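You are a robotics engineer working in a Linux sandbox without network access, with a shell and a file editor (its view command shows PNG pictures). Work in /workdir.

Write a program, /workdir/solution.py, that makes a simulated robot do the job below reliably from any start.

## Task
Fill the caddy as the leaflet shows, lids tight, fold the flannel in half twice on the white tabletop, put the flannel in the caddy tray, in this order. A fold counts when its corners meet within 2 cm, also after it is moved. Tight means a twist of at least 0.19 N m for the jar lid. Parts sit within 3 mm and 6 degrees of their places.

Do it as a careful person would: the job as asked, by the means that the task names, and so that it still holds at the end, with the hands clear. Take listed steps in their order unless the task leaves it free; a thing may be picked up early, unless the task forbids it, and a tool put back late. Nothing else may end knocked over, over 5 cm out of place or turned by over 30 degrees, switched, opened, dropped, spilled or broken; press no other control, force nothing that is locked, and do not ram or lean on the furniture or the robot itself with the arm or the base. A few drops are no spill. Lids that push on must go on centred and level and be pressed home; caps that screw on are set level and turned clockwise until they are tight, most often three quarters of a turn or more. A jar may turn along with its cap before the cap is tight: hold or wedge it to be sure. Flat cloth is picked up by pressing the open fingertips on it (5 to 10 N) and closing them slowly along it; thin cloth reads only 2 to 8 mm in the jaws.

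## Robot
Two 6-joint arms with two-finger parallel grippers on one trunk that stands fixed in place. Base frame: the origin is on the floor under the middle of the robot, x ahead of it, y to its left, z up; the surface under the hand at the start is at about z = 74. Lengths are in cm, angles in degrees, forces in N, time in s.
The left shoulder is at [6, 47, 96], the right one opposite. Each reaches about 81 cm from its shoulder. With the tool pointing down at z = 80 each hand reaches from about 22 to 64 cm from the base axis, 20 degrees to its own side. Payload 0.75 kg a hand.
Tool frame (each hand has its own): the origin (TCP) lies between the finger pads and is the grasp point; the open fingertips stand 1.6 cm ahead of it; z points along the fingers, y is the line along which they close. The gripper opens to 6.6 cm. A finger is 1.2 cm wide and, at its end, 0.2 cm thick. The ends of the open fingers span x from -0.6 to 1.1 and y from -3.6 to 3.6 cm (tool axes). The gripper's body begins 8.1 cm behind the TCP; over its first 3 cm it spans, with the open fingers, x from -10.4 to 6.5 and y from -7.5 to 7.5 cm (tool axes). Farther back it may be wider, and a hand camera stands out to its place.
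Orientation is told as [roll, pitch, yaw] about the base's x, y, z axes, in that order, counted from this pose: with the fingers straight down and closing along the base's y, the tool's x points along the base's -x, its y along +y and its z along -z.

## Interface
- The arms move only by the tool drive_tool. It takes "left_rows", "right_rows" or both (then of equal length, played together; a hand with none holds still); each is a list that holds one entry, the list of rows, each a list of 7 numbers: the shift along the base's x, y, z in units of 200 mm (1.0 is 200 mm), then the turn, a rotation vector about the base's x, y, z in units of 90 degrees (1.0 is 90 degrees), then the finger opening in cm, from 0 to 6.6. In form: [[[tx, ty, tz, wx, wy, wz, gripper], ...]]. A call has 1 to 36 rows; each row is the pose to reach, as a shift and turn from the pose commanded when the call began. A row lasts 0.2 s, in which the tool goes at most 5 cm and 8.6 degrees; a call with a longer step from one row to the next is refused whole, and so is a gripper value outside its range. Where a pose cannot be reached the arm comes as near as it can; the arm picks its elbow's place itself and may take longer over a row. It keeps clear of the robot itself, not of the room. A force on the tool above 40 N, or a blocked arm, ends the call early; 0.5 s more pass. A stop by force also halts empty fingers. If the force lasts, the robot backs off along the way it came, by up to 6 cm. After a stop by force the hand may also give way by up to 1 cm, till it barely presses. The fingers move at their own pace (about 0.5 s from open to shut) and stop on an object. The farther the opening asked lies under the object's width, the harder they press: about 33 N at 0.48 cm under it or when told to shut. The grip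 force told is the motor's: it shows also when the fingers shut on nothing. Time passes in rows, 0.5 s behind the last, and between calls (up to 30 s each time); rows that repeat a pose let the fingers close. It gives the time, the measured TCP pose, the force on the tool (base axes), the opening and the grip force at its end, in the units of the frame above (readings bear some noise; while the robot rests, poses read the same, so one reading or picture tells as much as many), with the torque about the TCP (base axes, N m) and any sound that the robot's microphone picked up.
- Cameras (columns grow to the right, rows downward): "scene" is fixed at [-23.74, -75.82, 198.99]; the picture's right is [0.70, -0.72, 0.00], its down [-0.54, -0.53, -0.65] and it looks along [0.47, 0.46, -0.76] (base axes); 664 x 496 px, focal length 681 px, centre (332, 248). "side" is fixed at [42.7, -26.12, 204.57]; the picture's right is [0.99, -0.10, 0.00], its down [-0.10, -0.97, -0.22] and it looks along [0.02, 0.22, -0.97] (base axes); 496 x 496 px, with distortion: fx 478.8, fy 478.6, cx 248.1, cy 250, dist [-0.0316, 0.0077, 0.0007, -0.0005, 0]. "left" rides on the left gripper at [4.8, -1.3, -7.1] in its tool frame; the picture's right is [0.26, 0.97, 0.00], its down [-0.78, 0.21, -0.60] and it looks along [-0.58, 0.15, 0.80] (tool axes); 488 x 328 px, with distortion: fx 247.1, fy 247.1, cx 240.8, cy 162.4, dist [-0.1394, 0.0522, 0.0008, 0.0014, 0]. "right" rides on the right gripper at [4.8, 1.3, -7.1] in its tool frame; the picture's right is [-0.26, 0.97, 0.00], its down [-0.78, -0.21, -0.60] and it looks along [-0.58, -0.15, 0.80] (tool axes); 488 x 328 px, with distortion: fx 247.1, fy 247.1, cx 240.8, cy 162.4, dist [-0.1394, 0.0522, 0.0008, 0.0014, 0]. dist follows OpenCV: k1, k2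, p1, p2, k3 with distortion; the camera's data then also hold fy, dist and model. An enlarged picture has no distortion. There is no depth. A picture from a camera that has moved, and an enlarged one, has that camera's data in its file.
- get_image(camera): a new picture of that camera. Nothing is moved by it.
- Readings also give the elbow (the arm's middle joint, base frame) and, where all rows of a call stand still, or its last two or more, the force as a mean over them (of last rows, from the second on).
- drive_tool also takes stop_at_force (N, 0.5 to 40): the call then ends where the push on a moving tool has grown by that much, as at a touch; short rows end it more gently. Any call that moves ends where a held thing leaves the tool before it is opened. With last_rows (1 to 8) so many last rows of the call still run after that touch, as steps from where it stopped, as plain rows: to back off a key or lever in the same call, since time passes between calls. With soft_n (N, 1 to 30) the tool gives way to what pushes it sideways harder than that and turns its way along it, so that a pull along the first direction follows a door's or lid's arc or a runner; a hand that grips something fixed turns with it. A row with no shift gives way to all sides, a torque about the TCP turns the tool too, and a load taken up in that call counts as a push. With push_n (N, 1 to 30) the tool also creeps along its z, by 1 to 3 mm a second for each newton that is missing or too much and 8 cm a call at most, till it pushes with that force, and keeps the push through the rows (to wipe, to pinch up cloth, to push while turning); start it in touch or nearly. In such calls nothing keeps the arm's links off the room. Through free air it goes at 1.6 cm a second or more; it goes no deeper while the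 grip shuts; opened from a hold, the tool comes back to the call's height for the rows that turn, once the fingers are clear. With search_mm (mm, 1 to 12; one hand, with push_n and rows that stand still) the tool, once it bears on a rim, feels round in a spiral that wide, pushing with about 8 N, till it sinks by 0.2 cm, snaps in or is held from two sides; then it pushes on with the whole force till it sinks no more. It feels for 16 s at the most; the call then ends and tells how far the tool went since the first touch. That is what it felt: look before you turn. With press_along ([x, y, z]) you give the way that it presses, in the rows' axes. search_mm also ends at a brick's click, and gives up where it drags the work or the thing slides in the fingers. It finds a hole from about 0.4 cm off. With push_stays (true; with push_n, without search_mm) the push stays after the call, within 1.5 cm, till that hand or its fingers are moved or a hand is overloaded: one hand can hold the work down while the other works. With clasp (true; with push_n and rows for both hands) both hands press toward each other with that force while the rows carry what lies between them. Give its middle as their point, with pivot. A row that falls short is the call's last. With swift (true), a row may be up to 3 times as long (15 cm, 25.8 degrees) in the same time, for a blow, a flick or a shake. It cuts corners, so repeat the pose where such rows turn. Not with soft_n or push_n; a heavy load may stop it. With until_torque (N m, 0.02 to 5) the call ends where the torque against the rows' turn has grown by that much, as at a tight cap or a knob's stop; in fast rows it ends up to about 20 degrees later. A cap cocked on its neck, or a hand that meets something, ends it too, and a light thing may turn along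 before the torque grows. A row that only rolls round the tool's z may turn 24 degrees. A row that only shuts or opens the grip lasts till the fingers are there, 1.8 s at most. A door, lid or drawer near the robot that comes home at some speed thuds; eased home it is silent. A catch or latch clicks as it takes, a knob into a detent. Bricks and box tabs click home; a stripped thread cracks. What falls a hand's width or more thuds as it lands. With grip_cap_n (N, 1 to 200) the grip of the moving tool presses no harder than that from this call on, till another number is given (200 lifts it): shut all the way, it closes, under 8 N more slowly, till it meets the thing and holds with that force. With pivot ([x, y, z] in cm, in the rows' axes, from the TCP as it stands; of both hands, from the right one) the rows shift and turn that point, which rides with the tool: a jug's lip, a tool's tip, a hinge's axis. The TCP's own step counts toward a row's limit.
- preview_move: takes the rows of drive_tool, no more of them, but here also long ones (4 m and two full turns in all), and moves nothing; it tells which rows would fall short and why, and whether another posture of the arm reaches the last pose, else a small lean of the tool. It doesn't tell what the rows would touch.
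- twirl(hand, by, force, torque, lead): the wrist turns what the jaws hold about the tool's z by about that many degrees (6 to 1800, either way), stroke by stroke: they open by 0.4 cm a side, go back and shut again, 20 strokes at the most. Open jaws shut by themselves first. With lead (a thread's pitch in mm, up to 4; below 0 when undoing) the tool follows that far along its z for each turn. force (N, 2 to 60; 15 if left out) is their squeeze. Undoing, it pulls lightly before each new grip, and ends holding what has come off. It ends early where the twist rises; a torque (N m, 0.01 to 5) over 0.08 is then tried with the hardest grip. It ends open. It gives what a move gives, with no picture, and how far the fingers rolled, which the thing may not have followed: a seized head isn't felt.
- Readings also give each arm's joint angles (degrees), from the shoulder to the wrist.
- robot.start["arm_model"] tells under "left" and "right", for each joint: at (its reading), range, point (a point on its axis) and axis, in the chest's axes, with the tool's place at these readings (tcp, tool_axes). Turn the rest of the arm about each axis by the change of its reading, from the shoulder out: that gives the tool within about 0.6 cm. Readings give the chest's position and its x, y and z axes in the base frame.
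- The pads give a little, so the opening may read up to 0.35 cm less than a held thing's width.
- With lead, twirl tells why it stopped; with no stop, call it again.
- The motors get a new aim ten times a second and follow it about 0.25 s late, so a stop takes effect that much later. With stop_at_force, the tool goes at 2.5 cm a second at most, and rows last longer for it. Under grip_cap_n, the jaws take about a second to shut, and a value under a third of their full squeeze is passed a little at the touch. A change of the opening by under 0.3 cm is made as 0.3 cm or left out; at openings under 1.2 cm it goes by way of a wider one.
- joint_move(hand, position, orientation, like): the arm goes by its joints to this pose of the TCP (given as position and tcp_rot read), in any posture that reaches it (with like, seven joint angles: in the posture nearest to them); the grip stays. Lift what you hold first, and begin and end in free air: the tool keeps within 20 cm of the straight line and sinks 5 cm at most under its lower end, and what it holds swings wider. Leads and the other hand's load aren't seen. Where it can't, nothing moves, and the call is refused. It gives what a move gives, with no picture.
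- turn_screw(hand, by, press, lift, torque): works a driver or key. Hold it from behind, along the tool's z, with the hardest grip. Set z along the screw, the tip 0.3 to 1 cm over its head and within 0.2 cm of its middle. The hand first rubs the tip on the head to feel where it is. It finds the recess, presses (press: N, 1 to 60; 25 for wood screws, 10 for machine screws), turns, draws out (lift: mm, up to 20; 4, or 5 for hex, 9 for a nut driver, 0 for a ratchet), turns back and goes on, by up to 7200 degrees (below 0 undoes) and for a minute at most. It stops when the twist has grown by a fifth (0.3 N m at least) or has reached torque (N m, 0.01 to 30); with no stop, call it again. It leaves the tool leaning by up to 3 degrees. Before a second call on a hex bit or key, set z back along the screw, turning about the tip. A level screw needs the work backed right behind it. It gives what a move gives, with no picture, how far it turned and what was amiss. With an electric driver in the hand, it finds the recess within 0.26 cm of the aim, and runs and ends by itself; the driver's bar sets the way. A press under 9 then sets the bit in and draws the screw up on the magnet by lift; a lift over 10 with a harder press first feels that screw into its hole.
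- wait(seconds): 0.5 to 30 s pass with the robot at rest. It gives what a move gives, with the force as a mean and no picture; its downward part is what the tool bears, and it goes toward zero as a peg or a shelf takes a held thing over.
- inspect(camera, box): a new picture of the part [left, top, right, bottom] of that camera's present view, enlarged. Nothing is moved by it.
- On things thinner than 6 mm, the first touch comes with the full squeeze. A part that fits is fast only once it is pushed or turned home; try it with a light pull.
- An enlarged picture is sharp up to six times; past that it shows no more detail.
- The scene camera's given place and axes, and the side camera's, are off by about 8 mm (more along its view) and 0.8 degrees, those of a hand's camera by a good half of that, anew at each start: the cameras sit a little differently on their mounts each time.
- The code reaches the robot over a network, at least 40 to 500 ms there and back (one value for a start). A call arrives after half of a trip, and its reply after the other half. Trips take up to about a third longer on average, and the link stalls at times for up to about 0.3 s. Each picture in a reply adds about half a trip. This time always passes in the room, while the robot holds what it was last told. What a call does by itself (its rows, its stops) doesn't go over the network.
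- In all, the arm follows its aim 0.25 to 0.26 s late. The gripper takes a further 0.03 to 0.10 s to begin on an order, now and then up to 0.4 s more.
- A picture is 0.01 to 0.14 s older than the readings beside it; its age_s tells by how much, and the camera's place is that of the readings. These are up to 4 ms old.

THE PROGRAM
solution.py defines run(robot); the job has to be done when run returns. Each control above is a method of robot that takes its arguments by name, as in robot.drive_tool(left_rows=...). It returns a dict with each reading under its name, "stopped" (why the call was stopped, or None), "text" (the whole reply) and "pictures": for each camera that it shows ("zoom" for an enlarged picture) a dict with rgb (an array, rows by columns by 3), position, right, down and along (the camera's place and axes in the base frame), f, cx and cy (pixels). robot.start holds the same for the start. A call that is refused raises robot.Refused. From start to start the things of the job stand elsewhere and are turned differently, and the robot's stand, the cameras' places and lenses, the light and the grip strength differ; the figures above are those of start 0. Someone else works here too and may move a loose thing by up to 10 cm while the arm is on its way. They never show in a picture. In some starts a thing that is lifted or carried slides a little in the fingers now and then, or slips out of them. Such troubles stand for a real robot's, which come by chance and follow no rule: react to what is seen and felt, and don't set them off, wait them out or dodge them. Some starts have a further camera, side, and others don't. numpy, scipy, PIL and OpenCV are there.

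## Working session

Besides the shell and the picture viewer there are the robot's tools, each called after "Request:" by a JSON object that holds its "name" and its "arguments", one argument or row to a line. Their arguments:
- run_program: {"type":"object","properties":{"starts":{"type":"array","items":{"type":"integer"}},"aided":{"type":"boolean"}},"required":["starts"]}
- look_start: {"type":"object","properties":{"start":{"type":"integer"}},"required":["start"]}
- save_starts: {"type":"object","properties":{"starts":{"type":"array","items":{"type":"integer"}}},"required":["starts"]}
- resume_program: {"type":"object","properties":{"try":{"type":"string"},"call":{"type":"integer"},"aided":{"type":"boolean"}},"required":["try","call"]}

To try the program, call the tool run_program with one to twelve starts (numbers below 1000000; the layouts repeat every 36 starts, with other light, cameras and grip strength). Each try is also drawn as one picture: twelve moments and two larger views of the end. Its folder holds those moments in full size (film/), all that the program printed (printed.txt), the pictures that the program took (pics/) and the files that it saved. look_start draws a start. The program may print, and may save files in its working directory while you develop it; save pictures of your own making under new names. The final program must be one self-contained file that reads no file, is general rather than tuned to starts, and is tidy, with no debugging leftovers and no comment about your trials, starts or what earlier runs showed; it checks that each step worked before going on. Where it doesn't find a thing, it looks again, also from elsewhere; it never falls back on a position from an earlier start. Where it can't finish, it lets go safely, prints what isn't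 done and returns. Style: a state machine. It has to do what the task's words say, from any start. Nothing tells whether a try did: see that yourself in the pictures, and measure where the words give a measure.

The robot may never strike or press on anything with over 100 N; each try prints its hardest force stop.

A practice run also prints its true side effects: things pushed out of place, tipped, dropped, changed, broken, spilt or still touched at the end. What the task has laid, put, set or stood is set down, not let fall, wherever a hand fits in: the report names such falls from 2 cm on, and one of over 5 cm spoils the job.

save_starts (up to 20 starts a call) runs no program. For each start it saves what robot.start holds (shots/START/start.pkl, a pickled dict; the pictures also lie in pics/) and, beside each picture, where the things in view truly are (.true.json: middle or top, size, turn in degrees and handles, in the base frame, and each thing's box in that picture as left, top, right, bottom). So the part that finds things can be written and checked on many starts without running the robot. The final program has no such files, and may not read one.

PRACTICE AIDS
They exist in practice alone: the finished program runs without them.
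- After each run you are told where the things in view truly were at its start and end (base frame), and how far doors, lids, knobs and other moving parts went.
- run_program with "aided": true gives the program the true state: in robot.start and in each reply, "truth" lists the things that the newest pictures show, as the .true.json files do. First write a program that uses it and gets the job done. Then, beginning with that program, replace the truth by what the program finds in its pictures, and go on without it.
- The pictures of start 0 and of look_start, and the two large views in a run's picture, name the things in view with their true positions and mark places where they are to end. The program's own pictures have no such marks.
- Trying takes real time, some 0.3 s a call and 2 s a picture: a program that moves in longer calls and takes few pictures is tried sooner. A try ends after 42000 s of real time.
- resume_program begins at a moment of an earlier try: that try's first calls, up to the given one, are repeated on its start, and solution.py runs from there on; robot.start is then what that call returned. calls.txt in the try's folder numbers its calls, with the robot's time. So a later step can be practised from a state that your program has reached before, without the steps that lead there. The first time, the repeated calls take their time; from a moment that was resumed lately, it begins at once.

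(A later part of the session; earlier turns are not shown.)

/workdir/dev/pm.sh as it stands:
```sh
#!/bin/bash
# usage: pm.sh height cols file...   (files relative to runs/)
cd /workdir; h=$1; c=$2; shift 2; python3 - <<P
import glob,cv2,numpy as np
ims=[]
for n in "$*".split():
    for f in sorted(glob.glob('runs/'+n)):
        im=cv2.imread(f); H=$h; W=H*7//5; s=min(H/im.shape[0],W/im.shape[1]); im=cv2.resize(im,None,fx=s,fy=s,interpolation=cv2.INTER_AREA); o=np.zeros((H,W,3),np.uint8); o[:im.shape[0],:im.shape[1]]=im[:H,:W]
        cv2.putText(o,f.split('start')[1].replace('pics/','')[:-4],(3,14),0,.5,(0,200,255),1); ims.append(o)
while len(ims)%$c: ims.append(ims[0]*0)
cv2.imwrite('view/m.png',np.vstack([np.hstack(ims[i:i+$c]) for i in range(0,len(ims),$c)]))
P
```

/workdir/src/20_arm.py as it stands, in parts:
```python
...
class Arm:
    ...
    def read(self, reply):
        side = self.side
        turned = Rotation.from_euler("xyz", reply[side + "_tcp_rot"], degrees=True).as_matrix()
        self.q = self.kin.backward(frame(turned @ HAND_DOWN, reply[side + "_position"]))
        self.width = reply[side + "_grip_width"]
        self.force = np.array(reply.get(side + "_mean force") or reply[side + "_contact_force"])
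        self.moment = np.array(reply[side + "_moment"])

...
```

View /workdir/view/z10118.png

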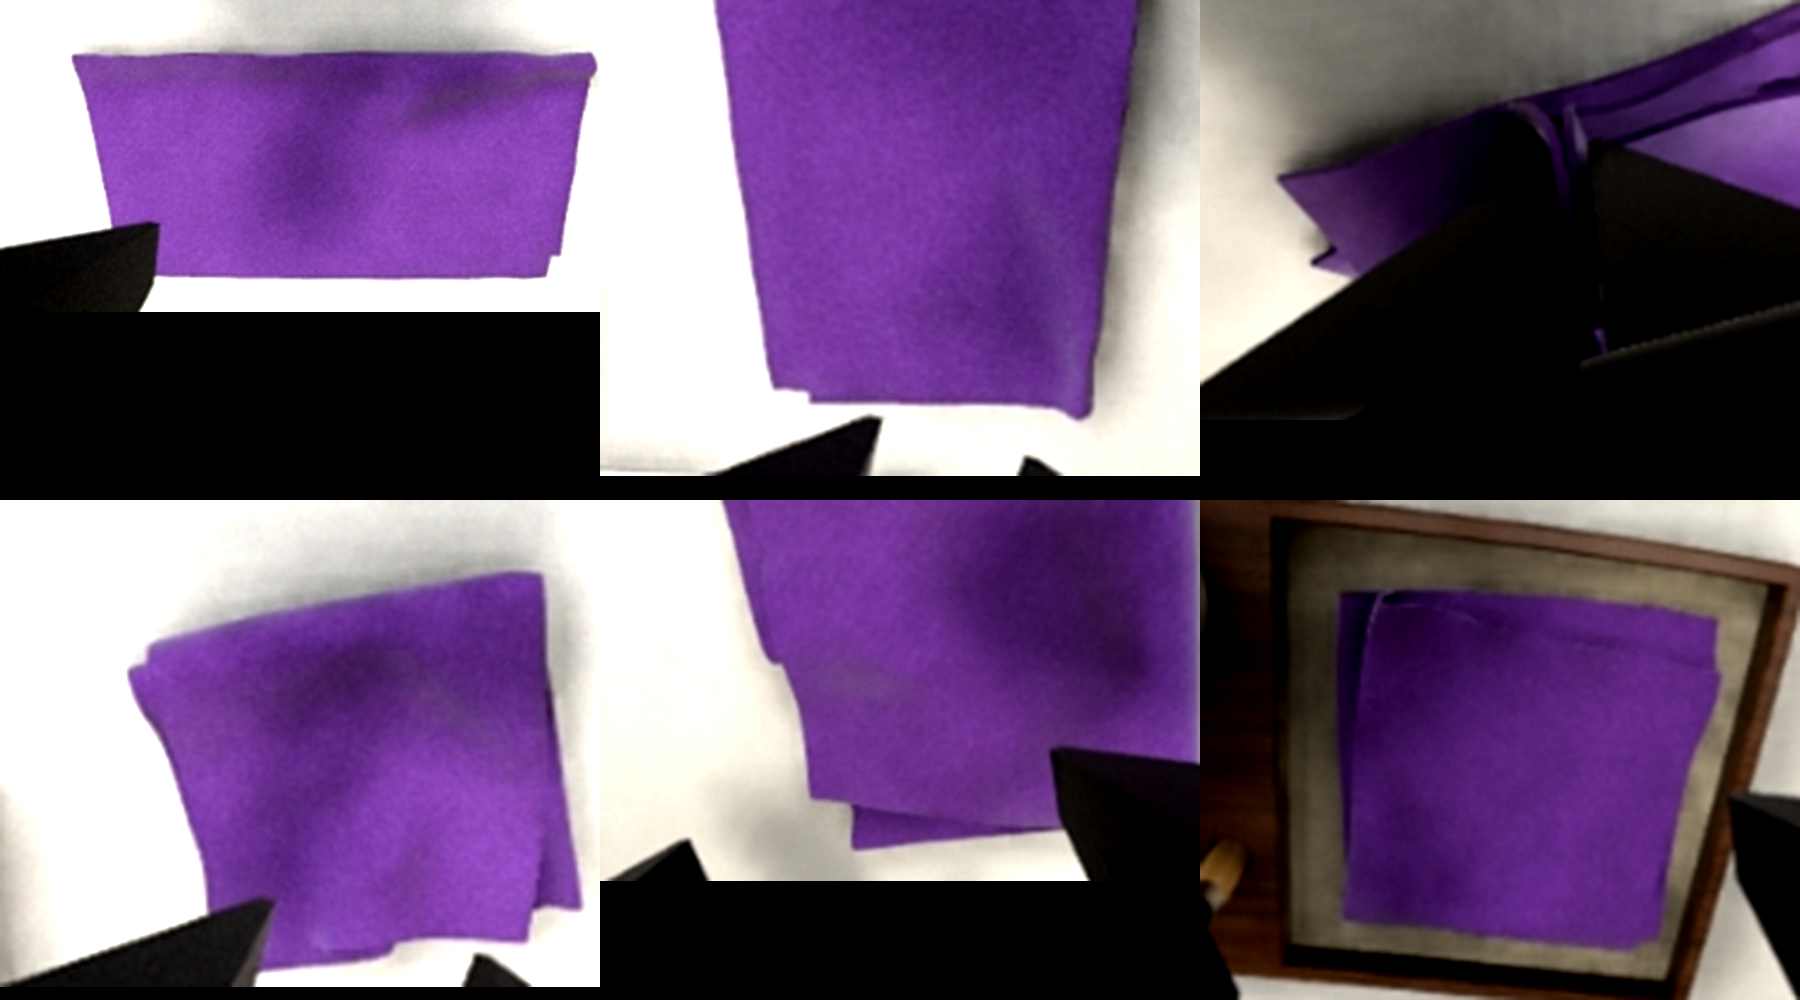

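```bash
cd /workdir; cat dev/c2.sh; cat dev/mk2.sh; grep -n "def spy_outline" -A22 dev/*.py | head -60; for r in $(ls runs | cut -d_ -f1 | sort -nu | tail -45); do n=$(ls -d runs/${r}_* | wc -l); k=$(grep -l PINCH1 runs/${r}_*/printed.txt 2>/dev/null | wc -l); echo -n "$r:$n/$k  "; done
```

```text
#!/bin/bash
# compact cloth results of a run
cd /workdir; for d in runs/$1*; do echo -n "${d#runs/*start}: "; tr '\n' ' ' < $d/debug.txt | grep -oE "gaps \[[^]]*\]|ramp [0-9.]+ Q( [-0-9.]+){2}|(under|lifted|s[3-9]) d( [-0-9.]+){3}|clamp [0-9.]+ Q-tip( [-0-9.]+){3} d( [-0-9.]+){3}|seen err( [-0-9.]+){2}|Q-tip( [-0-9.]+){3} Emoved( [-0-9.]+){2}|end SPREAD [0-9.]+ Q-E( [-0-9.]+){3}|scoop [0-9.]+|AGAIN|true( [0-9]+\.[0-9]){4}|TRAY [^|]*|tray SPREAD [0-9.]+|TROUBLE [0-9]+" | awk '/gaps/{g=$0;next} {if(g)printf "%s|",g; g=""; printf "%s|",$0}' | sed 's/SPREAD //g; s/  */ /g'; echo; done
#!/bin/bash
cd /workdir; rm -f cache/count; cat src/*.py dev/harness.py dev/calib0.py dev/show.py "$@" > solution.py; python3 -m py_compile solution.py && echo ok
dev/show.py:26:def spy_outline(me,o,seen,points):
dev/show.py-27-    robot=me.rig.robot; T=getattr(robot,'truth',{}).get('flannel'); s=''
dev/show.py-28-    if T:
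dev/show.py-29-        C=np.array(T['own_corners']); D=length(C[:,None]-C); s='true '+('gaps %s'%np.sort(D[np.triu_indices(4,1)])[:2].round(1) if o.folds==1 else 'spread %.2f x %s y %s'%(D.max(),*((C-C.mean(0))@o.pose[:3,:2])[np.argsort(-C[:,2])].round(1).T) if o.folds==2 else '')
dev/show.py-30-    dbg('SEEN',robot.n,o.folds,table_values(o.pose).round(1),o.sides.round(1),seen.round(1),s)
dev/show.py-31-def zoom(me,name,cam='scene',at=None,r=14):
dev/show.py-32-    robot=me.rig.robot
dev/show.py-33-    if cam=='scene' and 'side' in robot.start['pictures']:
dev/show.py-34-        p=robot.start['pictures']['side']; d=at-np.array(p['position']); z=d@p['along']; u,v,k=p['cx']+p['f']*(d@p['right'])/z,p['cy']+p['f']*(d@p['down'])/z,p['f']*r/z
dev/show.py-35-        cv2.imwrite(name+'.jpg',robot.inspect(camera='side',box=[int(u-k*4/3),int(v-k),int(u+k*4/3),int(v+k)])['pictures']['zoom']['rgb'][:,:,::-1])
dev/show.py-36-    else: jpg(name,me.eyes.look(cam,at,r) if cam=='scene' else me.eyes.look(cam))
dev/show.py-37-def spy_fold(me,label,what=None):
dev/show.py-38-    robot=me.rig.robot; L,R=me.rig.arms
dev/show.py-39-    if 'flannel' not in getattr(robot,'truth',{}): return
dev/show.py-40-    if isinstance(what,Arm): zoom(me,label,what.side)
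dev/show.py-41-    elif label in('back','laid','end','hang','tray'): zoom(me,label,at=R.tip*[1,1,0]+[{'back':10}.get(label,-5),6*(label!='tray'),75],r=17)
dev/show.py-42-    elif label in('L','R','mid'): me.eyes.look('right')
dev/show.py-43-    C=np.array(robot.truth['flannel']['own_corners']); f=lambda v:' '.join('%.1f'%x for x in v)
dev/show.py-44-    if label=='begin':
dev/show.py-45-        i=np.argsort(C[:,0]); me._o=[*sorted(i[:2],key=lambda k:-C[k,2]),*sorted(i[2:],key=lambda k:-C[k,2])]; me._T=C[me._o]; _dbg.write('\nF2'); return
dev/show.py-46-    C=C[me._o]; Q,E=C[:2].mean(0),C[2:].mean(0)
dev/show.py-47-    if label in('grip','ramp'): s='%.2f Q %s'%(L.width,f((Q-me._T[:2].mean(0))[:2]))
dev/show.py-48-    elif label=='clamp': s='%.2f Q-tip %s d %s'%(R.width,f(Q-R.tip),f(C[0]-C[1]))
162:12/0  163:1/0  164:1/0  165:1/0  166:1/0  167:1/0  168:1/0  169:1/0  170:1/0  171:1/0  172:12/0  173:12/0  174:1/0  175:12/0  176:1/0  177:1/0  178:1/0  179:1/0  180:1/0  181:1/0  182:1/0  183:1/0  184:1/0  185:1/0  186:1/0  187:1/0  188:12/0  189:1/0  190:1/0  191:1/0  192:1/0  193:1/0  194:12/0  195:1/0  196:4/0  197:3/0  198:10/0  199:1/0  200:1/0  201:12/0  202:4/0  203:1/0  205:1/0  206:1/0  207:12/0  
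```

```bash
cd /workdir; cat dev/exp88.py dev/exp93.py dev/exp104.py; cat dev/rs.py | head -120
```

```text
def main(robot):
    robot=Logged(robot); job=Job(robot); job.run()
    key='/workdir/cache/c2_'+'_'.join(str(v) for v in robot.start['left_position']+robot.start['right_position'])
    job.scout.park(job.rig.right); job.eyes.look('scene'); tell(robot,job.eyes,*NAME.values())
_cal=Job.calibrate
def _calibrate(self):
    nxt=_cal(self); robot=self.robot
    _pk.dump((self.eyes.errors,self.eyes.caddy),open('/workdir/cache/c2_'+'_'.join(str(v) for v in robot.start['left_position']+robot.start['right_position']),'wb'))
    return nxt
_calibrate.__name__='calibrate'; Job.calibrate=_calibrate
class Enough(Exception): pass
def main(raw):
    global spy_fold
    robot,job=resumed_cloth(raw); V=eval(open('/workdir/cache/var').read()); v=V[counter()%len(V)]; dbg('VAR',v); F=job.folder
    for k,x in v.items(): setattr(F,k,x)
    if 'pin' in v:
        a,c,lean=v['pin']
        F.pinning_place=lambda strip:(hand_rotation(heading(-strip.inward(NEAR)), math.radians(lean)), strip.corners[1] + a * strip.inward(RIGHT) + c * strip.inward(NEAR) + 0.2 * UP)
    if 'wrong' in v:
        lp=F.lay_page; F.lay_page=lambda strip,amends:lp(strip,amends+np.array(v['wrong']))
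    old=spy_fold
    def spy(me,label,what=None):
        old(me,label,what)
        if label==v.get('stop'): raise Enough
    spy_fold=spy
    if job.folds==2:
        lay=F.lay
        def watched(tracks,way):
            (arm,track),=tracks.items(); c=robot.truth['caddy']; M=carry(table_pose(*c['centre'][:2],c['yaw']),[*TRAY_MIDDLE,0]); a=0
            for b in np.linspace(1,len(track),6).astype(int):
                F.rig.follow({arm:(arm.line(track[0],1.5) if not a else [])+[arm.joints_for(p) for p in track[a:b]]}); a=b
                jpg('lay%02d'%b,F.eyes.look('scene',M+4*UP-4*way,17)); C=np.array(robot.truth['flannel']['own_corners'])[F._u]-M
                dbg('LAY',b,-C@way,C@np.cross(UP,way),C[:,2])
            lay({arm:track[-1:]},way)
        if v.get('watch',0): F.lay=watched
    job.TRIES=v.get('tries',1)
    try: job.run()
    except Enough: pass
def resumed_fresh(raw,start):
    robot=Logged(raw); now=robot.start; robot.start=_pk.load(open('/workdir/shots/%d/start.pkl'%start,'rb')); job=Job(robot)
    for a in job.rig.arms: a.read(now); a.lag=a.slack(a.q)[0]; a.grip=min(a.width,6.6)
    job.rig.right.lag*=0; job.recover(); cached_calibration(robot,job.rig,job.eyes,job.scout); job.calibrated=True
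    return robot,job
def keep(name,v): _pk.dump({k:x for k,x in v.__dict__.items() if k!='maps'},open(name+'.view','wb'))
def main(raw):
    robot,job=resumed_fresh(raw,10109); R=job.rig.right; S=job.scout
    for k,(x,y,h) in enumerate([(27,-5,28),(42,-5,28),(28,-25,28),(30,-8,20),(33.3,-11,14)]):
        keep('v%d'%k,S.overlook(R,x,y,h))
    keep('v5',job.eyes.look('right',np.array([33.3,-11,76.6]),7.3)); tell(robot,job.eyes,'soaking jar'); dbg(robot.truth['soaking jar'],job.eyes.caddy)
def resumed_cloth(raw):
    """finds the run and call that this resume starts from, and restores the job from its log"""
    import glob,re
    want=np.array(raw.start['right_position']+raw.start['left_position']); best=(9,)
    for run in open('/workdir/cache/sources').read().split():
        for d in glob.glob('/workdir/runs/%s'%run):
            f=open(d+'/log.pkl','rb'); last=None
            try:
                while True:
                    k,name,_,e=_pk.load(f); last=e if 'right_position' in e else last
                    best=min(best,(length(np.array(last['right_position']+last['left_position'])-want)+abs(last['t']-raw.start['t'])/300,-k,d.split('/')[-1]))
            except EOFError: pass
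    _,n,run=best; n=-n; robot,job=resumed_job(raw,run); job.to_do=[]; job.bench.seated=list(PARTS); job.eyes.look('scene'); c=robot.truth['caddy']
    if length(job.eyes.caddy[:2,3]-c['centre'][:2])>1.5: job.eyes.caddy=table_pose(*c['centre'][:2],c['yaw'])
    for l in open('/workdir/runs/%s/debug.txt'%run):
        if l.startswith('SEEN'):
            w=l.replace('[',' ').replace(']',' ').split()
            if int(w[1])<=n+1: job.folds=int(w[2]); job.flannel=Outline.placed(*map(float,w[3:6]),SHEET/(1+(job.folds>0)),SHEET/(1+(job.folds>1))); job.drags=int(job.folds==1 and abs(float(w[5]))>45)
    dbg('FROM',run,n,best[0]); return robot,job
```

```bash
cd /workdir; cat > dev/tq60.py <<'Q'
import glob,re
for d in sorted(glob.glob('runs/1[5-9]*_*')+glob.glob('runs/20*_*')):
    try: L=open(d+'/debug.txt').read().split('\n')
    except: continue
    last=None; out=None; t=' '.join(L)
    for l in L:
        if l.startswith('SEEN'):
            w=l.replace('[',' ').replace(']',' ').split()
            if w[2]=='0': last=w
            elif w[2]=='1' and last and 'gaps' in w and not out: out=(last[1],last[6:10],w[w.index('gaps')+1:w.index('gaps')+3],w[6:10])
            if w[2]=='1' and 'gaps' in w: g2=w[w.index('gaps')+1:w.index('gaps')+3]
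    if out: print(d[5:],out[0],' '.join(out[1]),'| gaps',*out[2],'->',*g2,'|',*out[3],'| end',re.findall(r'end SPREAD ([0-9.]+)',t),re.findall(r'tray SPREAD ([0-9.]+)',t))
Q
python3 dev/tq60.py
```

```text
156_start10008 480 29.8 29.4 29.6 29.6 | gaps 0.2 0.3 -> 0.2 0.2 | 29.8 14.7 29.7 14.8 | end ['1.10'] ['1.45']
156_start10011 552 30. 29.6 30. 29.8 | gaps 0.3 0.5 -> 0.3 0.4 | 30.3 14.9 29.9 15. | end ['1.69'] ['1.40']
156_start10013 502 29.6 29.8 29.6 29.7 | gaps 0.3 0.4 -> 0.3 0.3 | 30. 14.8 29.5 14.8 | end [] []
156_start10015 485 30. 29.5 29.5 29.7 | gaps 0.4 0.5 -> 0.4 0.5 | 30.2 14.7 29.6 14.6 | end ['0.93'] ['0.86']
156_start10017 462 29.9 29.6 29.7 29.8 | gaps 0.1 0.4 -> 0.3 0.4 | 30. 14.8 29.5 14.8 | end [] []
161_start10021 451 30. 29.4 29.6 29.6 | gaps 0.2 0.5 -> 0.2 0.5 | 30.1 14.8 29.7 14.7 | end ['1.49'] ['1.42']
161_start10022 459 29.7 29.4 29.5 29.6 | gaps 0.3 0.5 -> 0.2 0.5 | 30. 14.7 29.4 14.6 | end ['1.14'] ['1.73']
161_start10023 561 29.7 29.6 29.9 29.8 | gaps 0.2 0.5 -> 0.2 0.4 | 30. 14.9 29.7 14.7 | end ['1.62'] ['1.10']
161_start10024 462 29.9 29.5 29.9 29.8 | gaps 0.3 0.4 -> 0.2 0.5 | 30.1 14.8 29.7 14.8 | end ['1.09'] ['1.35']
161_start10025 484 29.9 29.4 29.5 29.7 | gaps 0.6 1. -> 0.7 0.9 | 30. 14.4 29.2 14.6 | end ['2.55'] ['2.40']
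161_start10026 462 29.9 29.5 29.7 29.7 | gaps 0.2 0.3 -> 0.2 0.3 | 30. 14.8 29.6 14.9 | end ['0.94'] ['1.00']
161_start10027 559 29.9 29.6 29.6 29.6 | gaps 0.3 0.5 -> 0.2 0.4 | 30.1 14.7 29.7 14.8 | end ['1.55'] ['1.90']
161_start10029 456 29.6 29.1 29.2 29.5 | gaps 0.3 0.5 -> 0.3 0.5 | 29.6 14.5 29.5 14.6 | end ['1.22'] ['1.82']
161_start10030 470 29.9 29.6 29.7 29.5 | gaps 0.3 0.6 -> 0.3 0.6 | 30.1 14.6 29.7 14.7 | end ['1.19'] ['0.95']
161_start10031 450 29.7 29.3 29.5 29.5 | gaps 0.3 0.4 -> 0.3 0.5 | 30. 14.6 29.4 14.6 | end ['1.68'] ['1.46']
161_start10032 474 29.7 29. 29.4 29.5 | gaps 0.3 0.6 -> 0.2 0.6 | 30. 14.6 29.2 14.7 | end [] []
162_start10034 443 30. 29.5 29.7 29.8 | gaps 0.4 1. -> 0.4 1. | 29.9 14.6 29.3 14.7 | end ['1.35'] ['1.08']
162_start10035 544 29.8 29.5 29.4 29.5 | gaps 0.4 0.6 -> 0.3 0.6 | 30.2 14.6 29.2 14.7 | end ['1.32'] ['1.31']
162_start10036 483 29.8 29.7 29.7 29.7 | gaps 0.2 0.6 -> 0.2 0.3 | 30.1 14.8 29.5 14.9 | end ['1.97'] ['3.27']
162_start10037 490 29.6 29.3 29.4 29.5 | gaps 0.3 0.5 -> 0.2 0.5 | 29.9 14.6 29.5 14.5 | end ['0.95'] ['1.79']
162_start10038 459 30. 29.9 29.8 29.9 | gaps 0.4 0.5 -> 0.3 0.6 | 29.8 14.5 30.2 15. | end ['1.63'] ['1.77']
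162_start10041 544 30. 29.5 29.9 29.7 | gaps 0.3 0.7 -> 0.3 0.7 | 30.1 15. 29.9 14.7 | end ['3.20'] ['1.84']
162_start10042 466 29.9 29.6 29.5 29.6 | gaps 0.4 0.8 -> 0.2 0.8 | 30.1 14.7 29.5 14.8 | end ['1.41'] ['1.35']
162_start10043 439 29.8 29.6 29.6 29.8 | gaps 0.3 0.5 -> 0.2 0.5 | 29.9 14.9 29.7 14.7 | end ['1.61'] ['1.51']
162_start10044 437 29.9 29.4 29.6 29.8 | gaps 0.5 1. -> 0.5 1. | 29.9 14.5 29.8 14.8 | end ['1.18'] ['2.68']
172_start10047 464 30.1 29.9 30. 29.7 | gaps 0.3 0.4 -> 0.3 0.4 | 30.3 14.9 29.8 14.9 | end ['4.88'] ['2.68']
172_start10048 443 29.8 29.2 29.5 29.6 | gaps 0.3 0.5 -> 0.3 0.5 | 30. 14.7 29.6 14.6 | end ['1.07'] ['1.82']
172_start10049 479 29.7 29.5 29.5 29.6 | gaps 0.5 0.7 -> 0.5 0.7 | 30. 14.6 29.7 14.7 | end ['1.24'] ['0.81']
172_start10050 456 29.9 29.6 29.8 29.9 | gaps 0.6 1.3 -> 0.6 1.3 | 30.2 14.4 29.3 14.7 | end ['1.05'] ['1.12']
172_start10051 599 29.9 29.4 29.5 29.8 | gaps 0.3 0.5 -> 0.4 0.5 | 30. 14.8 29.6 14.7 | end [] []
172_start10052 454 29.8 29.4 29.4 29.5 | gaps 0.3 0.4 -> 0.3 0.4 | 30. 14.6 29.6 14.7 | end ['2.94'] ['2.95']
172_start10054 498 29.7 29.3 29.3 29.6 | gaps 0.3 0.4 -> 0.2 0.4 | 29.8 14.7 29.5 14.6 | end ['2.98'] ['3.06']
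172_start10055 445 29.7 29.5 29.3 29.7 | gaps 0.3 0.3 -> 0.2 0.4 | 29.8 14.7 29.4 14.6 | end ['16.46'] ['16.03']
172_start10056 454 29.8 29.4 29.5 29.6 | gaps 0.6 1.3 -> 0.6 1.3 | 29.9 14.3 29.7 14.5 | end ['1.60'] ['1.23']
173_start10057 459 30. 29.6 29.6 29.6 | gaps 0.4 0.4 -> 0.3 0.4 | 30.2 14.8 29.8 14.9 | end ['1.56'] ['1.41']
173_start10059 455 29.9 29.5 29.8 29.8 | gaps 0.3 0.4 -> 0.3 0.5 | 30.1 14.8 29.4 14.7 | end ['1.64'] ['0.88']
173_start10060 461 29.9 29.7 30.1 29.6 | gaps 0.7 1.1 -> 0.7 1.1 | 30.1 14.6 29.7 14.7 | end ['4.47'] ['3.88']
173_start10062 429 29.8 29.5 29.6 29.7 | gaps 0.3 0.5 -> 0.3 0.5 | 29.9 14.8 29.7 14.6 | end ['3.74'] ['3.18']
173_start10064 416 29.8 29.5 29.6 29.4 | gaps 0.4 0.6 -> 0.3 0.5 | 30. 14.7 29.5 14.5 | end ['2.40'] ['1.69']
173_start10065 433 29.7 29.1 29.2 29.6 | gaps 0.4 0.5 -> 0.2 0.5 | 29.8 14.6 29.2 14.5 | end ['1.27'] ['0.78']
173_start10066 534 29.8 29.5 29.7 29.6 | gaps 0.3 0.4 -> 0.4 0.4 | 30.1 14.7 29.7 14.7 | end ['1.71'] ['1.57']
173_start10067 441 29.9 29.3 29.4 29.6 | gaps 0.3 0.6 -> 0.2 0.6 | 29.9 14.8 29.3 14.6 | end ['1.40'] ['1.97']
173_start10068 447 29.7 29.5 29.3 29.4 | gaps 0.4 0.7 -> 0.2 0.7 | 30.1 14.6 29.3 14.6 | end ['1.14'] ['0.95']
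175_start10069 451 29.9 29.4 29.7 29.3 | gaps 0.4 0.6 -> 0.3 0.6 | 30.2 14.7 29.6 14.7 | end ['1.36'] ['1.46']
175_start10070 478 29.8 29.5 29.5 29.6 | gaps 0.3 0.5 -> 0.2 0.5 | 30. 14.6 29.7 14.7 | end ['1.63'] ['1.45']
175_start10071 507 29.9 29.5 29.5 29.5 | gaps 0.3 0.8 -> 0.2 0.7 | 30. 14.7 29.3 14.6 | end ['1.91'] ['1.66']
175_start10072 488 29.9 29.6 29.7 29.6 | gaps 0.3 0.6 -> 0.4 0.6 | 30.1 14.8 29.8 14.8 | end ['1.71'] ['1.84']
175_start10073 495 29.8 29.2 29.5 29.5 | gaps 0.3 0.4 -> 0.4 0.4 | 30. 14.6 29.4 14.7 | end ['4.13'] ['3.12']
175_start10074 443 29.7 29.6 29.6 30. | gaps 0.3 0.6 -> 0.2 0.5 | 30. 14.7 29.4 14.7 | end ['1.14'] ['1.14']
175_start10075 506 30. 29.7 29.7 29.8 | gaps 0.4 0.5 -> 0.4 0.4 | 30.2 14.9 29.8 15.1 | end ['1.32'] ['0.95']
175_start10077 492 30. 29.5 30.1 29.6 | gaps 0.4 0.4 -> 0.3 0.3 | 30.4 14.9 30. 15. | end ['1.26'] ['1.05']
175_start10078 490 29.9 29.5 29.7 29.8 | gaps 0.3 0.5 -> 0.3 0.4 | 30.1 14.9 29.7 14.8 | end ['1.23'] ['1.12']
175_start10079 468 29.8 29.4 29.6 29.4 | gaps 0.2 0.6 -> 0.2 0.6 | 30.1 14.8 29.3 14.7 | end ['3.45'] ['3.03']
175_start10080 448 29.9 29.5 29.7 29.6 | gaps 0.4 0.4 -> 0.4 1.8 | 30.1 14.8 29.7 14.7 | end ['2.22'] ['2.06']
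188_start10081 474 29.8 29.4 29.6 29.7 | gaps 0.4 0.5 -> 0.2 0.6 | 30. 14.7 29.8 14.7 | end ['1.12'] ['1.34']
188_start10082 550 29.3 29.8 30.1 22.9 | gaps 4.3 9.3 -> 4.3 9.3 | 30.3 14.4 34.4 16.9 | end [] []
188_start10083 497 30.2 29.6 30.1 29.9 | gaps 0.2 0.4 -> 0.2 0.4 | 30.4 14.9 30. 15. | end ['0.70'] ['1.70']
188_start10084 497 29.8 29.3 29.5 29.6 | gaps 0.5 0.5 -> 0.4 0.5 | 30. 14.6 29.7 14.5 | end ['1.14'] ['1.07']
188_start10085 530 29.8 29.5 29.7 29.7 | gaps 0.3 0.4 -> 0.3 0.4 | 30.1 14.8 29.5 14.7 | end ['1.62'] ['1.00']
188_start10086 484 30. 29.5 29.7 29.8 | gaps 0.3 0.4 -> 0.2 0.5 | 30.3 14.8 29.3 14.7 | end ['1.03'] ['0.94']
188_start10087 518 29.9 29.3 29.5 29.8 | gaps 0.3 0.4 -> 0.2 0.5 | 30.2 14.7 29.2 14.6 | end ['0.95'] ['0.99']
188_start10088 488 29.9 29.4 29.5 29.6 | gaps 0.2 0.4 -> 0.2 0.5 | 30.1 14.7 29.6 14.7 | end ['0.95'] ['1.00']
188_start10089 587 30. 29.6 29.9 29.6 | gaps 0.5 0.5 -> 0.5 0.5 | 30.1 14.7 30. 14.8 | end ['0.64'] ['0.75']
188_start10090 511 29.6 29.1 29.2 29.7 | gaps 0.2 0.6 -> 0.4 0.5 | 29.8 14.5 29.3 14.6 | end ['0.73'] ['0.71']
188_start10091 590 29.8 29.4 29.3 29.6 | gaps 0.2 0.5 -> 0.3 0.5 | 29.9 14.7 29.7 14.7 | end ['1.18'] ['1.33']
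188_start10092 476 29.7 29.4 29.5 29.6 | gaps 0.4 0.5 -> 0.3 0.5 | 29.8 14.8 29.6 14.5 | end ['1.57'] ['2.12']
193_start10046 112 29.5 29.3 30.1 29.3 | gaps 0.4 0.5 -> 0.4 0.5 | 30. 14.9 29.7 14.7 | end [] []
198_start10035 500 29.9 29.5 29.4 29.6 | gaps 0.3 0.8 -> 0.3 0.8 | 30.1 14.6 29.2 14.5 | end ['0.94'] ['0.73']
198_start10039 497 29.9 29.6 29.7 29.8 | gaps 0.2 0.5 -> 0.2 0.5 | 30.1 14.7 29.5 14.7 | end ['1.32'] ['1.10']
198_start10053 553 29.9 29.5 29.8 29.7 | gaps 0.2 0.4 -> 0.2 0.4 | 30.1 14.7 29.7 14.7 | end ['0.99'] ['0.73']
198_start10058 581 29.6 29. 29.4 29.3 | gaps 0.2 0.6 -> 0.2 0.4 | 29.8 14.7 29.4 14.7 | end ['0.90'] ['1.98']
198_start10061 480 29.9 29.4 29.6 29.6 | gaps 0.4 0.5 -> 0.3 0.5 | 30.2 14.7 29.5 14.7 | end ['0.95'] ['1.17']
198_start10076 475 29.8 29.6 29.9 29.9 | gaps 0.4 0.5 -> 0.4 0.5 | 30. 14.7 29.8 14.8 | end ['0.78'] ['0.99']
198_start10082 595 29.8 29.8 29.8 28.6 | gaps 0.7 0.7 -> 0.6 0.7 | 30.2 14.7 29.6 14.7 | end ['1.00'] ['1.14']
198_start10101 461 29.5 28.8 29. 29.4 | gaps 0.4 0.6 -> 0.3 0.6 | 29.7 14.6 29.1 14.3 | end ['1.18'] ['1.06']
198_start10102 495 29.9 29.6 29.6 29.6 | gaps 0.3 0.5 -> 0.2 0.5 | 30.1 14.8 29.7 14.6 | end ['1.03'] ['1.07']
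198_start3603 504 30. 29.5 30. 29.7 | gaps 0.3 0.4 -> 0.4 0.5 | 30.2 14.7 29.9 14.9 | end ['1.03'] ['1.12']
```

```bash
cd /workdir; ls runs/207_start10118/pics | grep png | tail -34 | tr '\n' ' '; dev/pm.sh 328 4 207_start10118/pics/{617,619,632,634,648,650,663,665,679,681,683}_left.png 207_start10118/pics/684_right.png; cat src/30_view.py | sed -n 1,110p; cat runs/207_start10118/pics/679_left.json
```

```text
562_right.png 564_right.png 579_right.png 581_left.png 583_left.png 585_left.png 587_left.png 601_left.png 603_left.png 617_left.png 619_left.png 632_left.png 634_left.png 648_left.png 650_left.png 663_left.png 665_left.png 679_left.png 681_left.png 683_left.png 684_right.png 702_left.png 715_left.png 717_left.png 719_left.png 743_right.png 748_right.png 752_right.png 759_left.png 761_right.png 763_right.png 780_right.png 788_right.png 790_right.png # ---------------------------------------------------------------- pictures

# Ranges of log(red/green), log(blue/green), brightness and the two logs' sum, with the tabletop as white.
ANY = (-9.0, 9.0)
MATERIALS = {
    "walnut": ((0.14, 0.65), (-0.60, -0.04), (0.08, 0.58)),
    "light": ((-0.15, 0.17), (-0.35, 0.15), (0.26, 9.0)),
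    "felt": ((-0.15, 0.13), (-0.35, 0.15), ANY),
    "table": ((-0.14, 0.14), (-0.18, 0.16), (0.36, 9.0)),
    "white": ((-0.12, 0.12), (-0.12, 0.14), (0.50, 9.0)),
    "grey": ((-0.14, 0.14), (-0.16, 0.16), (0.18, 0.95)),
    "shade": ((-0.14, 0.14), (-0.16, 0.16), (0.20, 9.0)),
    "outlined": ((-0.14, 0.14), (-0.18, 0.16), (0.20, 9.0)),
    "black": ((-0.30, 0.25), (-0.30, 0.35), (-9.0, 0.27)),
    "slate": ((-0.25, 0.13), (-0.12, 0.28), (-9.0, 0.40)),
    "teal": ((-9.0, -0.13), (-0.22, 0.30), ANY),
    "deep teal": ((-9.0, -0.40), (-0.22, 0.30), ANY),
    "blue": ((-9.0, 0.06), (0.12, 9.0), ANY),
    "deep blue": ((-9.0, -0.18), (0.38, 9.0), ANY),
    "red": ((0.55, 9.0), (-0.30, 0.25), ANY),
    "yellow": ((-0.05, 0.42), (-9.0, -0.27), (0.33, 9.0)),
    "deep yellow": ((-0.05, 0.55), (-9.0, -0.80), (0.25, 9.0)),
    "beech": ((0.09, 0.40), (-0.78, -0.16), (0.10, 9.0), (-9.0, 0.0)),
    "lit beech": ((0.10, 0.40), (-0.78, -0.24), (0.42, 9.0)),
    "purple": ((0.14, 0.80), (0.22, 1.10), ANY),
}


def given_pose(picture):
    u, _, v = np.linalg.svd(np.stack([picture["right"], picture["down"], picture["along"]], 1))
    return frame(u @ v, picture["position"])


def sample(image, uv):
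    """Bilinear lookup at pixel coordinates of any shape; zero outside the picture."""
    flat = np.asarray(uv, np.float32).reshape(-1, 2)
    grid = np.resize(flat, (len(flat) // 1024 + 1, 1024, 2)) if len(flat) else np.zeros((1, 1, 2), np.float32)
    values = cv2.remap(image, grid[..., 0], grid[..., 1], cv2.INTER_LINEAR)
    return values.reshape(-1, *image.shape[2:])[:len(flat)].reshape(uv.shape[:-1] + image.shape[2:])


def white_of(rgb):
    """The colour of the tabletop: the common colour among the bright, unclipped pixels."""
    pixels = cv2.GaussianBlur(rgb.astype(np.float32), (0, 0), 1.5)[::3, ::3].reshape(-1, 3)
    pixels = pixels[(pixels.max(1) < 245) & (pixels.min(1) > 10)]
    pixels = pixels[pixels.min(1) >= np.percentile(pixels.min(1), 88)]
    blueness = pixels[:, 2] / pixels[:, 0]
    return np.median((pixels / pixels[:, 1:2])[blueness >= np.percentile(blueness, 40)], axis=0)


def white_level(image):
    """How bright the tabletop is in a picture, or would be in one that the flannel fills."""
    red, green, blue = image[::3, ::3].reshape(-1, 3).T
    purple = (blue > 1.25 * green) & (red > 1.15 * green)
    by_flannel = np.percentile(green[purple], 80) / 0.48 if purple.mean() > 0.4 else 0.0
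    return float(max(np.percentile(green, 92), by_flannel, 100.0))


class View:
    """A white-balanced picture with its camera's lens and pose."""

    def __init__(self, picture, pose, white):
        self.pose = pose
        self.focal = np.array([picture["f"], picture.get("fy", picture["f"])])
        self.centre = np.array([picture["cx"], picture["cy"]]) - 0.5
        self.dist = np.array(picture.get("dist", np.zeros(5)), float)
        image = cv2.GaussianBlur(picture["rgb"].astype(np.float32), (0, 0), 0.7) / white.astype(np.float32)
        self.image = image / white_level(image)
        self.size = np.array(image.shape[1::-1])
        logs = np.log(cv2.GaussianBlur(self.image, (0, 0), 0.7) + 0.03)
        redness, blueness = logs[..., 0] - logs[..., 1], logs[..., 2] - logs[..., 1]
        self.features = (redness, blueness, self.image[..., 1], redness + blueness)
        self.clear = np.ones(image.shape[:2], np.float32)
        self.maps = {}

    @property
    def eye(self):
        return self.pose[:3, 3]

    def material(self, name):
        """For each pixel, how well (0 to 1) its colour fits the material."""
        if name not in self.maps:
            fit = np.ones_like(self.clear)
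            for feature, (low, high) in zip(self.features, MATERIALS[name]):
                fit *= np.clip(np.minimum(feature - low, high - feature) / 0.08 + 0.5, 0, 1)
            if name == "shade":
                fit *= np.clip(self.dimness() / 0.1 - 1.0, 0, 1)
            elif name == "outlined":
                fit *= cv2.morphologyEx(self.fine_lines(), cv2.MORPH_CLOSE, self.square(5.5))
            self.maps[name] = fit
        return self.maps[name]

    def square(self, side):
        """A kernel that covers about that many cm of the tabletop."""
        span = int(np.clip(side * self.focal[0] / max(self.eye[2] - TABLE_Z, 5.0), 15, 250))
        return np.ones((span, span), np.uint8)

    def dimness(self):
        """By what share each pixel is darker than the tabletop around it."""
        green = self.image[..., 1]
        return 1 - green / (cv2.morphologyEx(green, cv2.MORPH_CLOSE, self.square(7.0)) + 1e-3)

    def fine_lines(self):
        """Marks the dark side of sharp edges between two whites; shadows are too soft to make them."""
        fine, coarse = (cv2.GaussianBlur(np.log(self.image[..., 1] + 0.03), (0, 0), width) for width in (1.0, 2.0))
        return (fine < coarse - 0.016) * cv2.erode(self.material("table") * self.clear, np.ones((7, 7), np.uint8))

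    def image_of(self, local):
        """Pixel coordinates of points given in the camera's own frame."""
        flat = local[..., :2] / np.maximum(local[..., 2:], 0.3)
{"position": [18.49, 7.76, 110.25], "right": [0.087, 0.9961, 0.0063], "down": [0.7615, -0.0705, 0.6443], "along": [0.6423, -0.0513, -0.7647], "f": 247.1, "cx": 240.8, "cy": 162.4, "fy": 247.1, "dist": [-0.1394, 0.0522, 0.0008, 0.0014, 0], "model": "radial", "age_s": 0.048}
```

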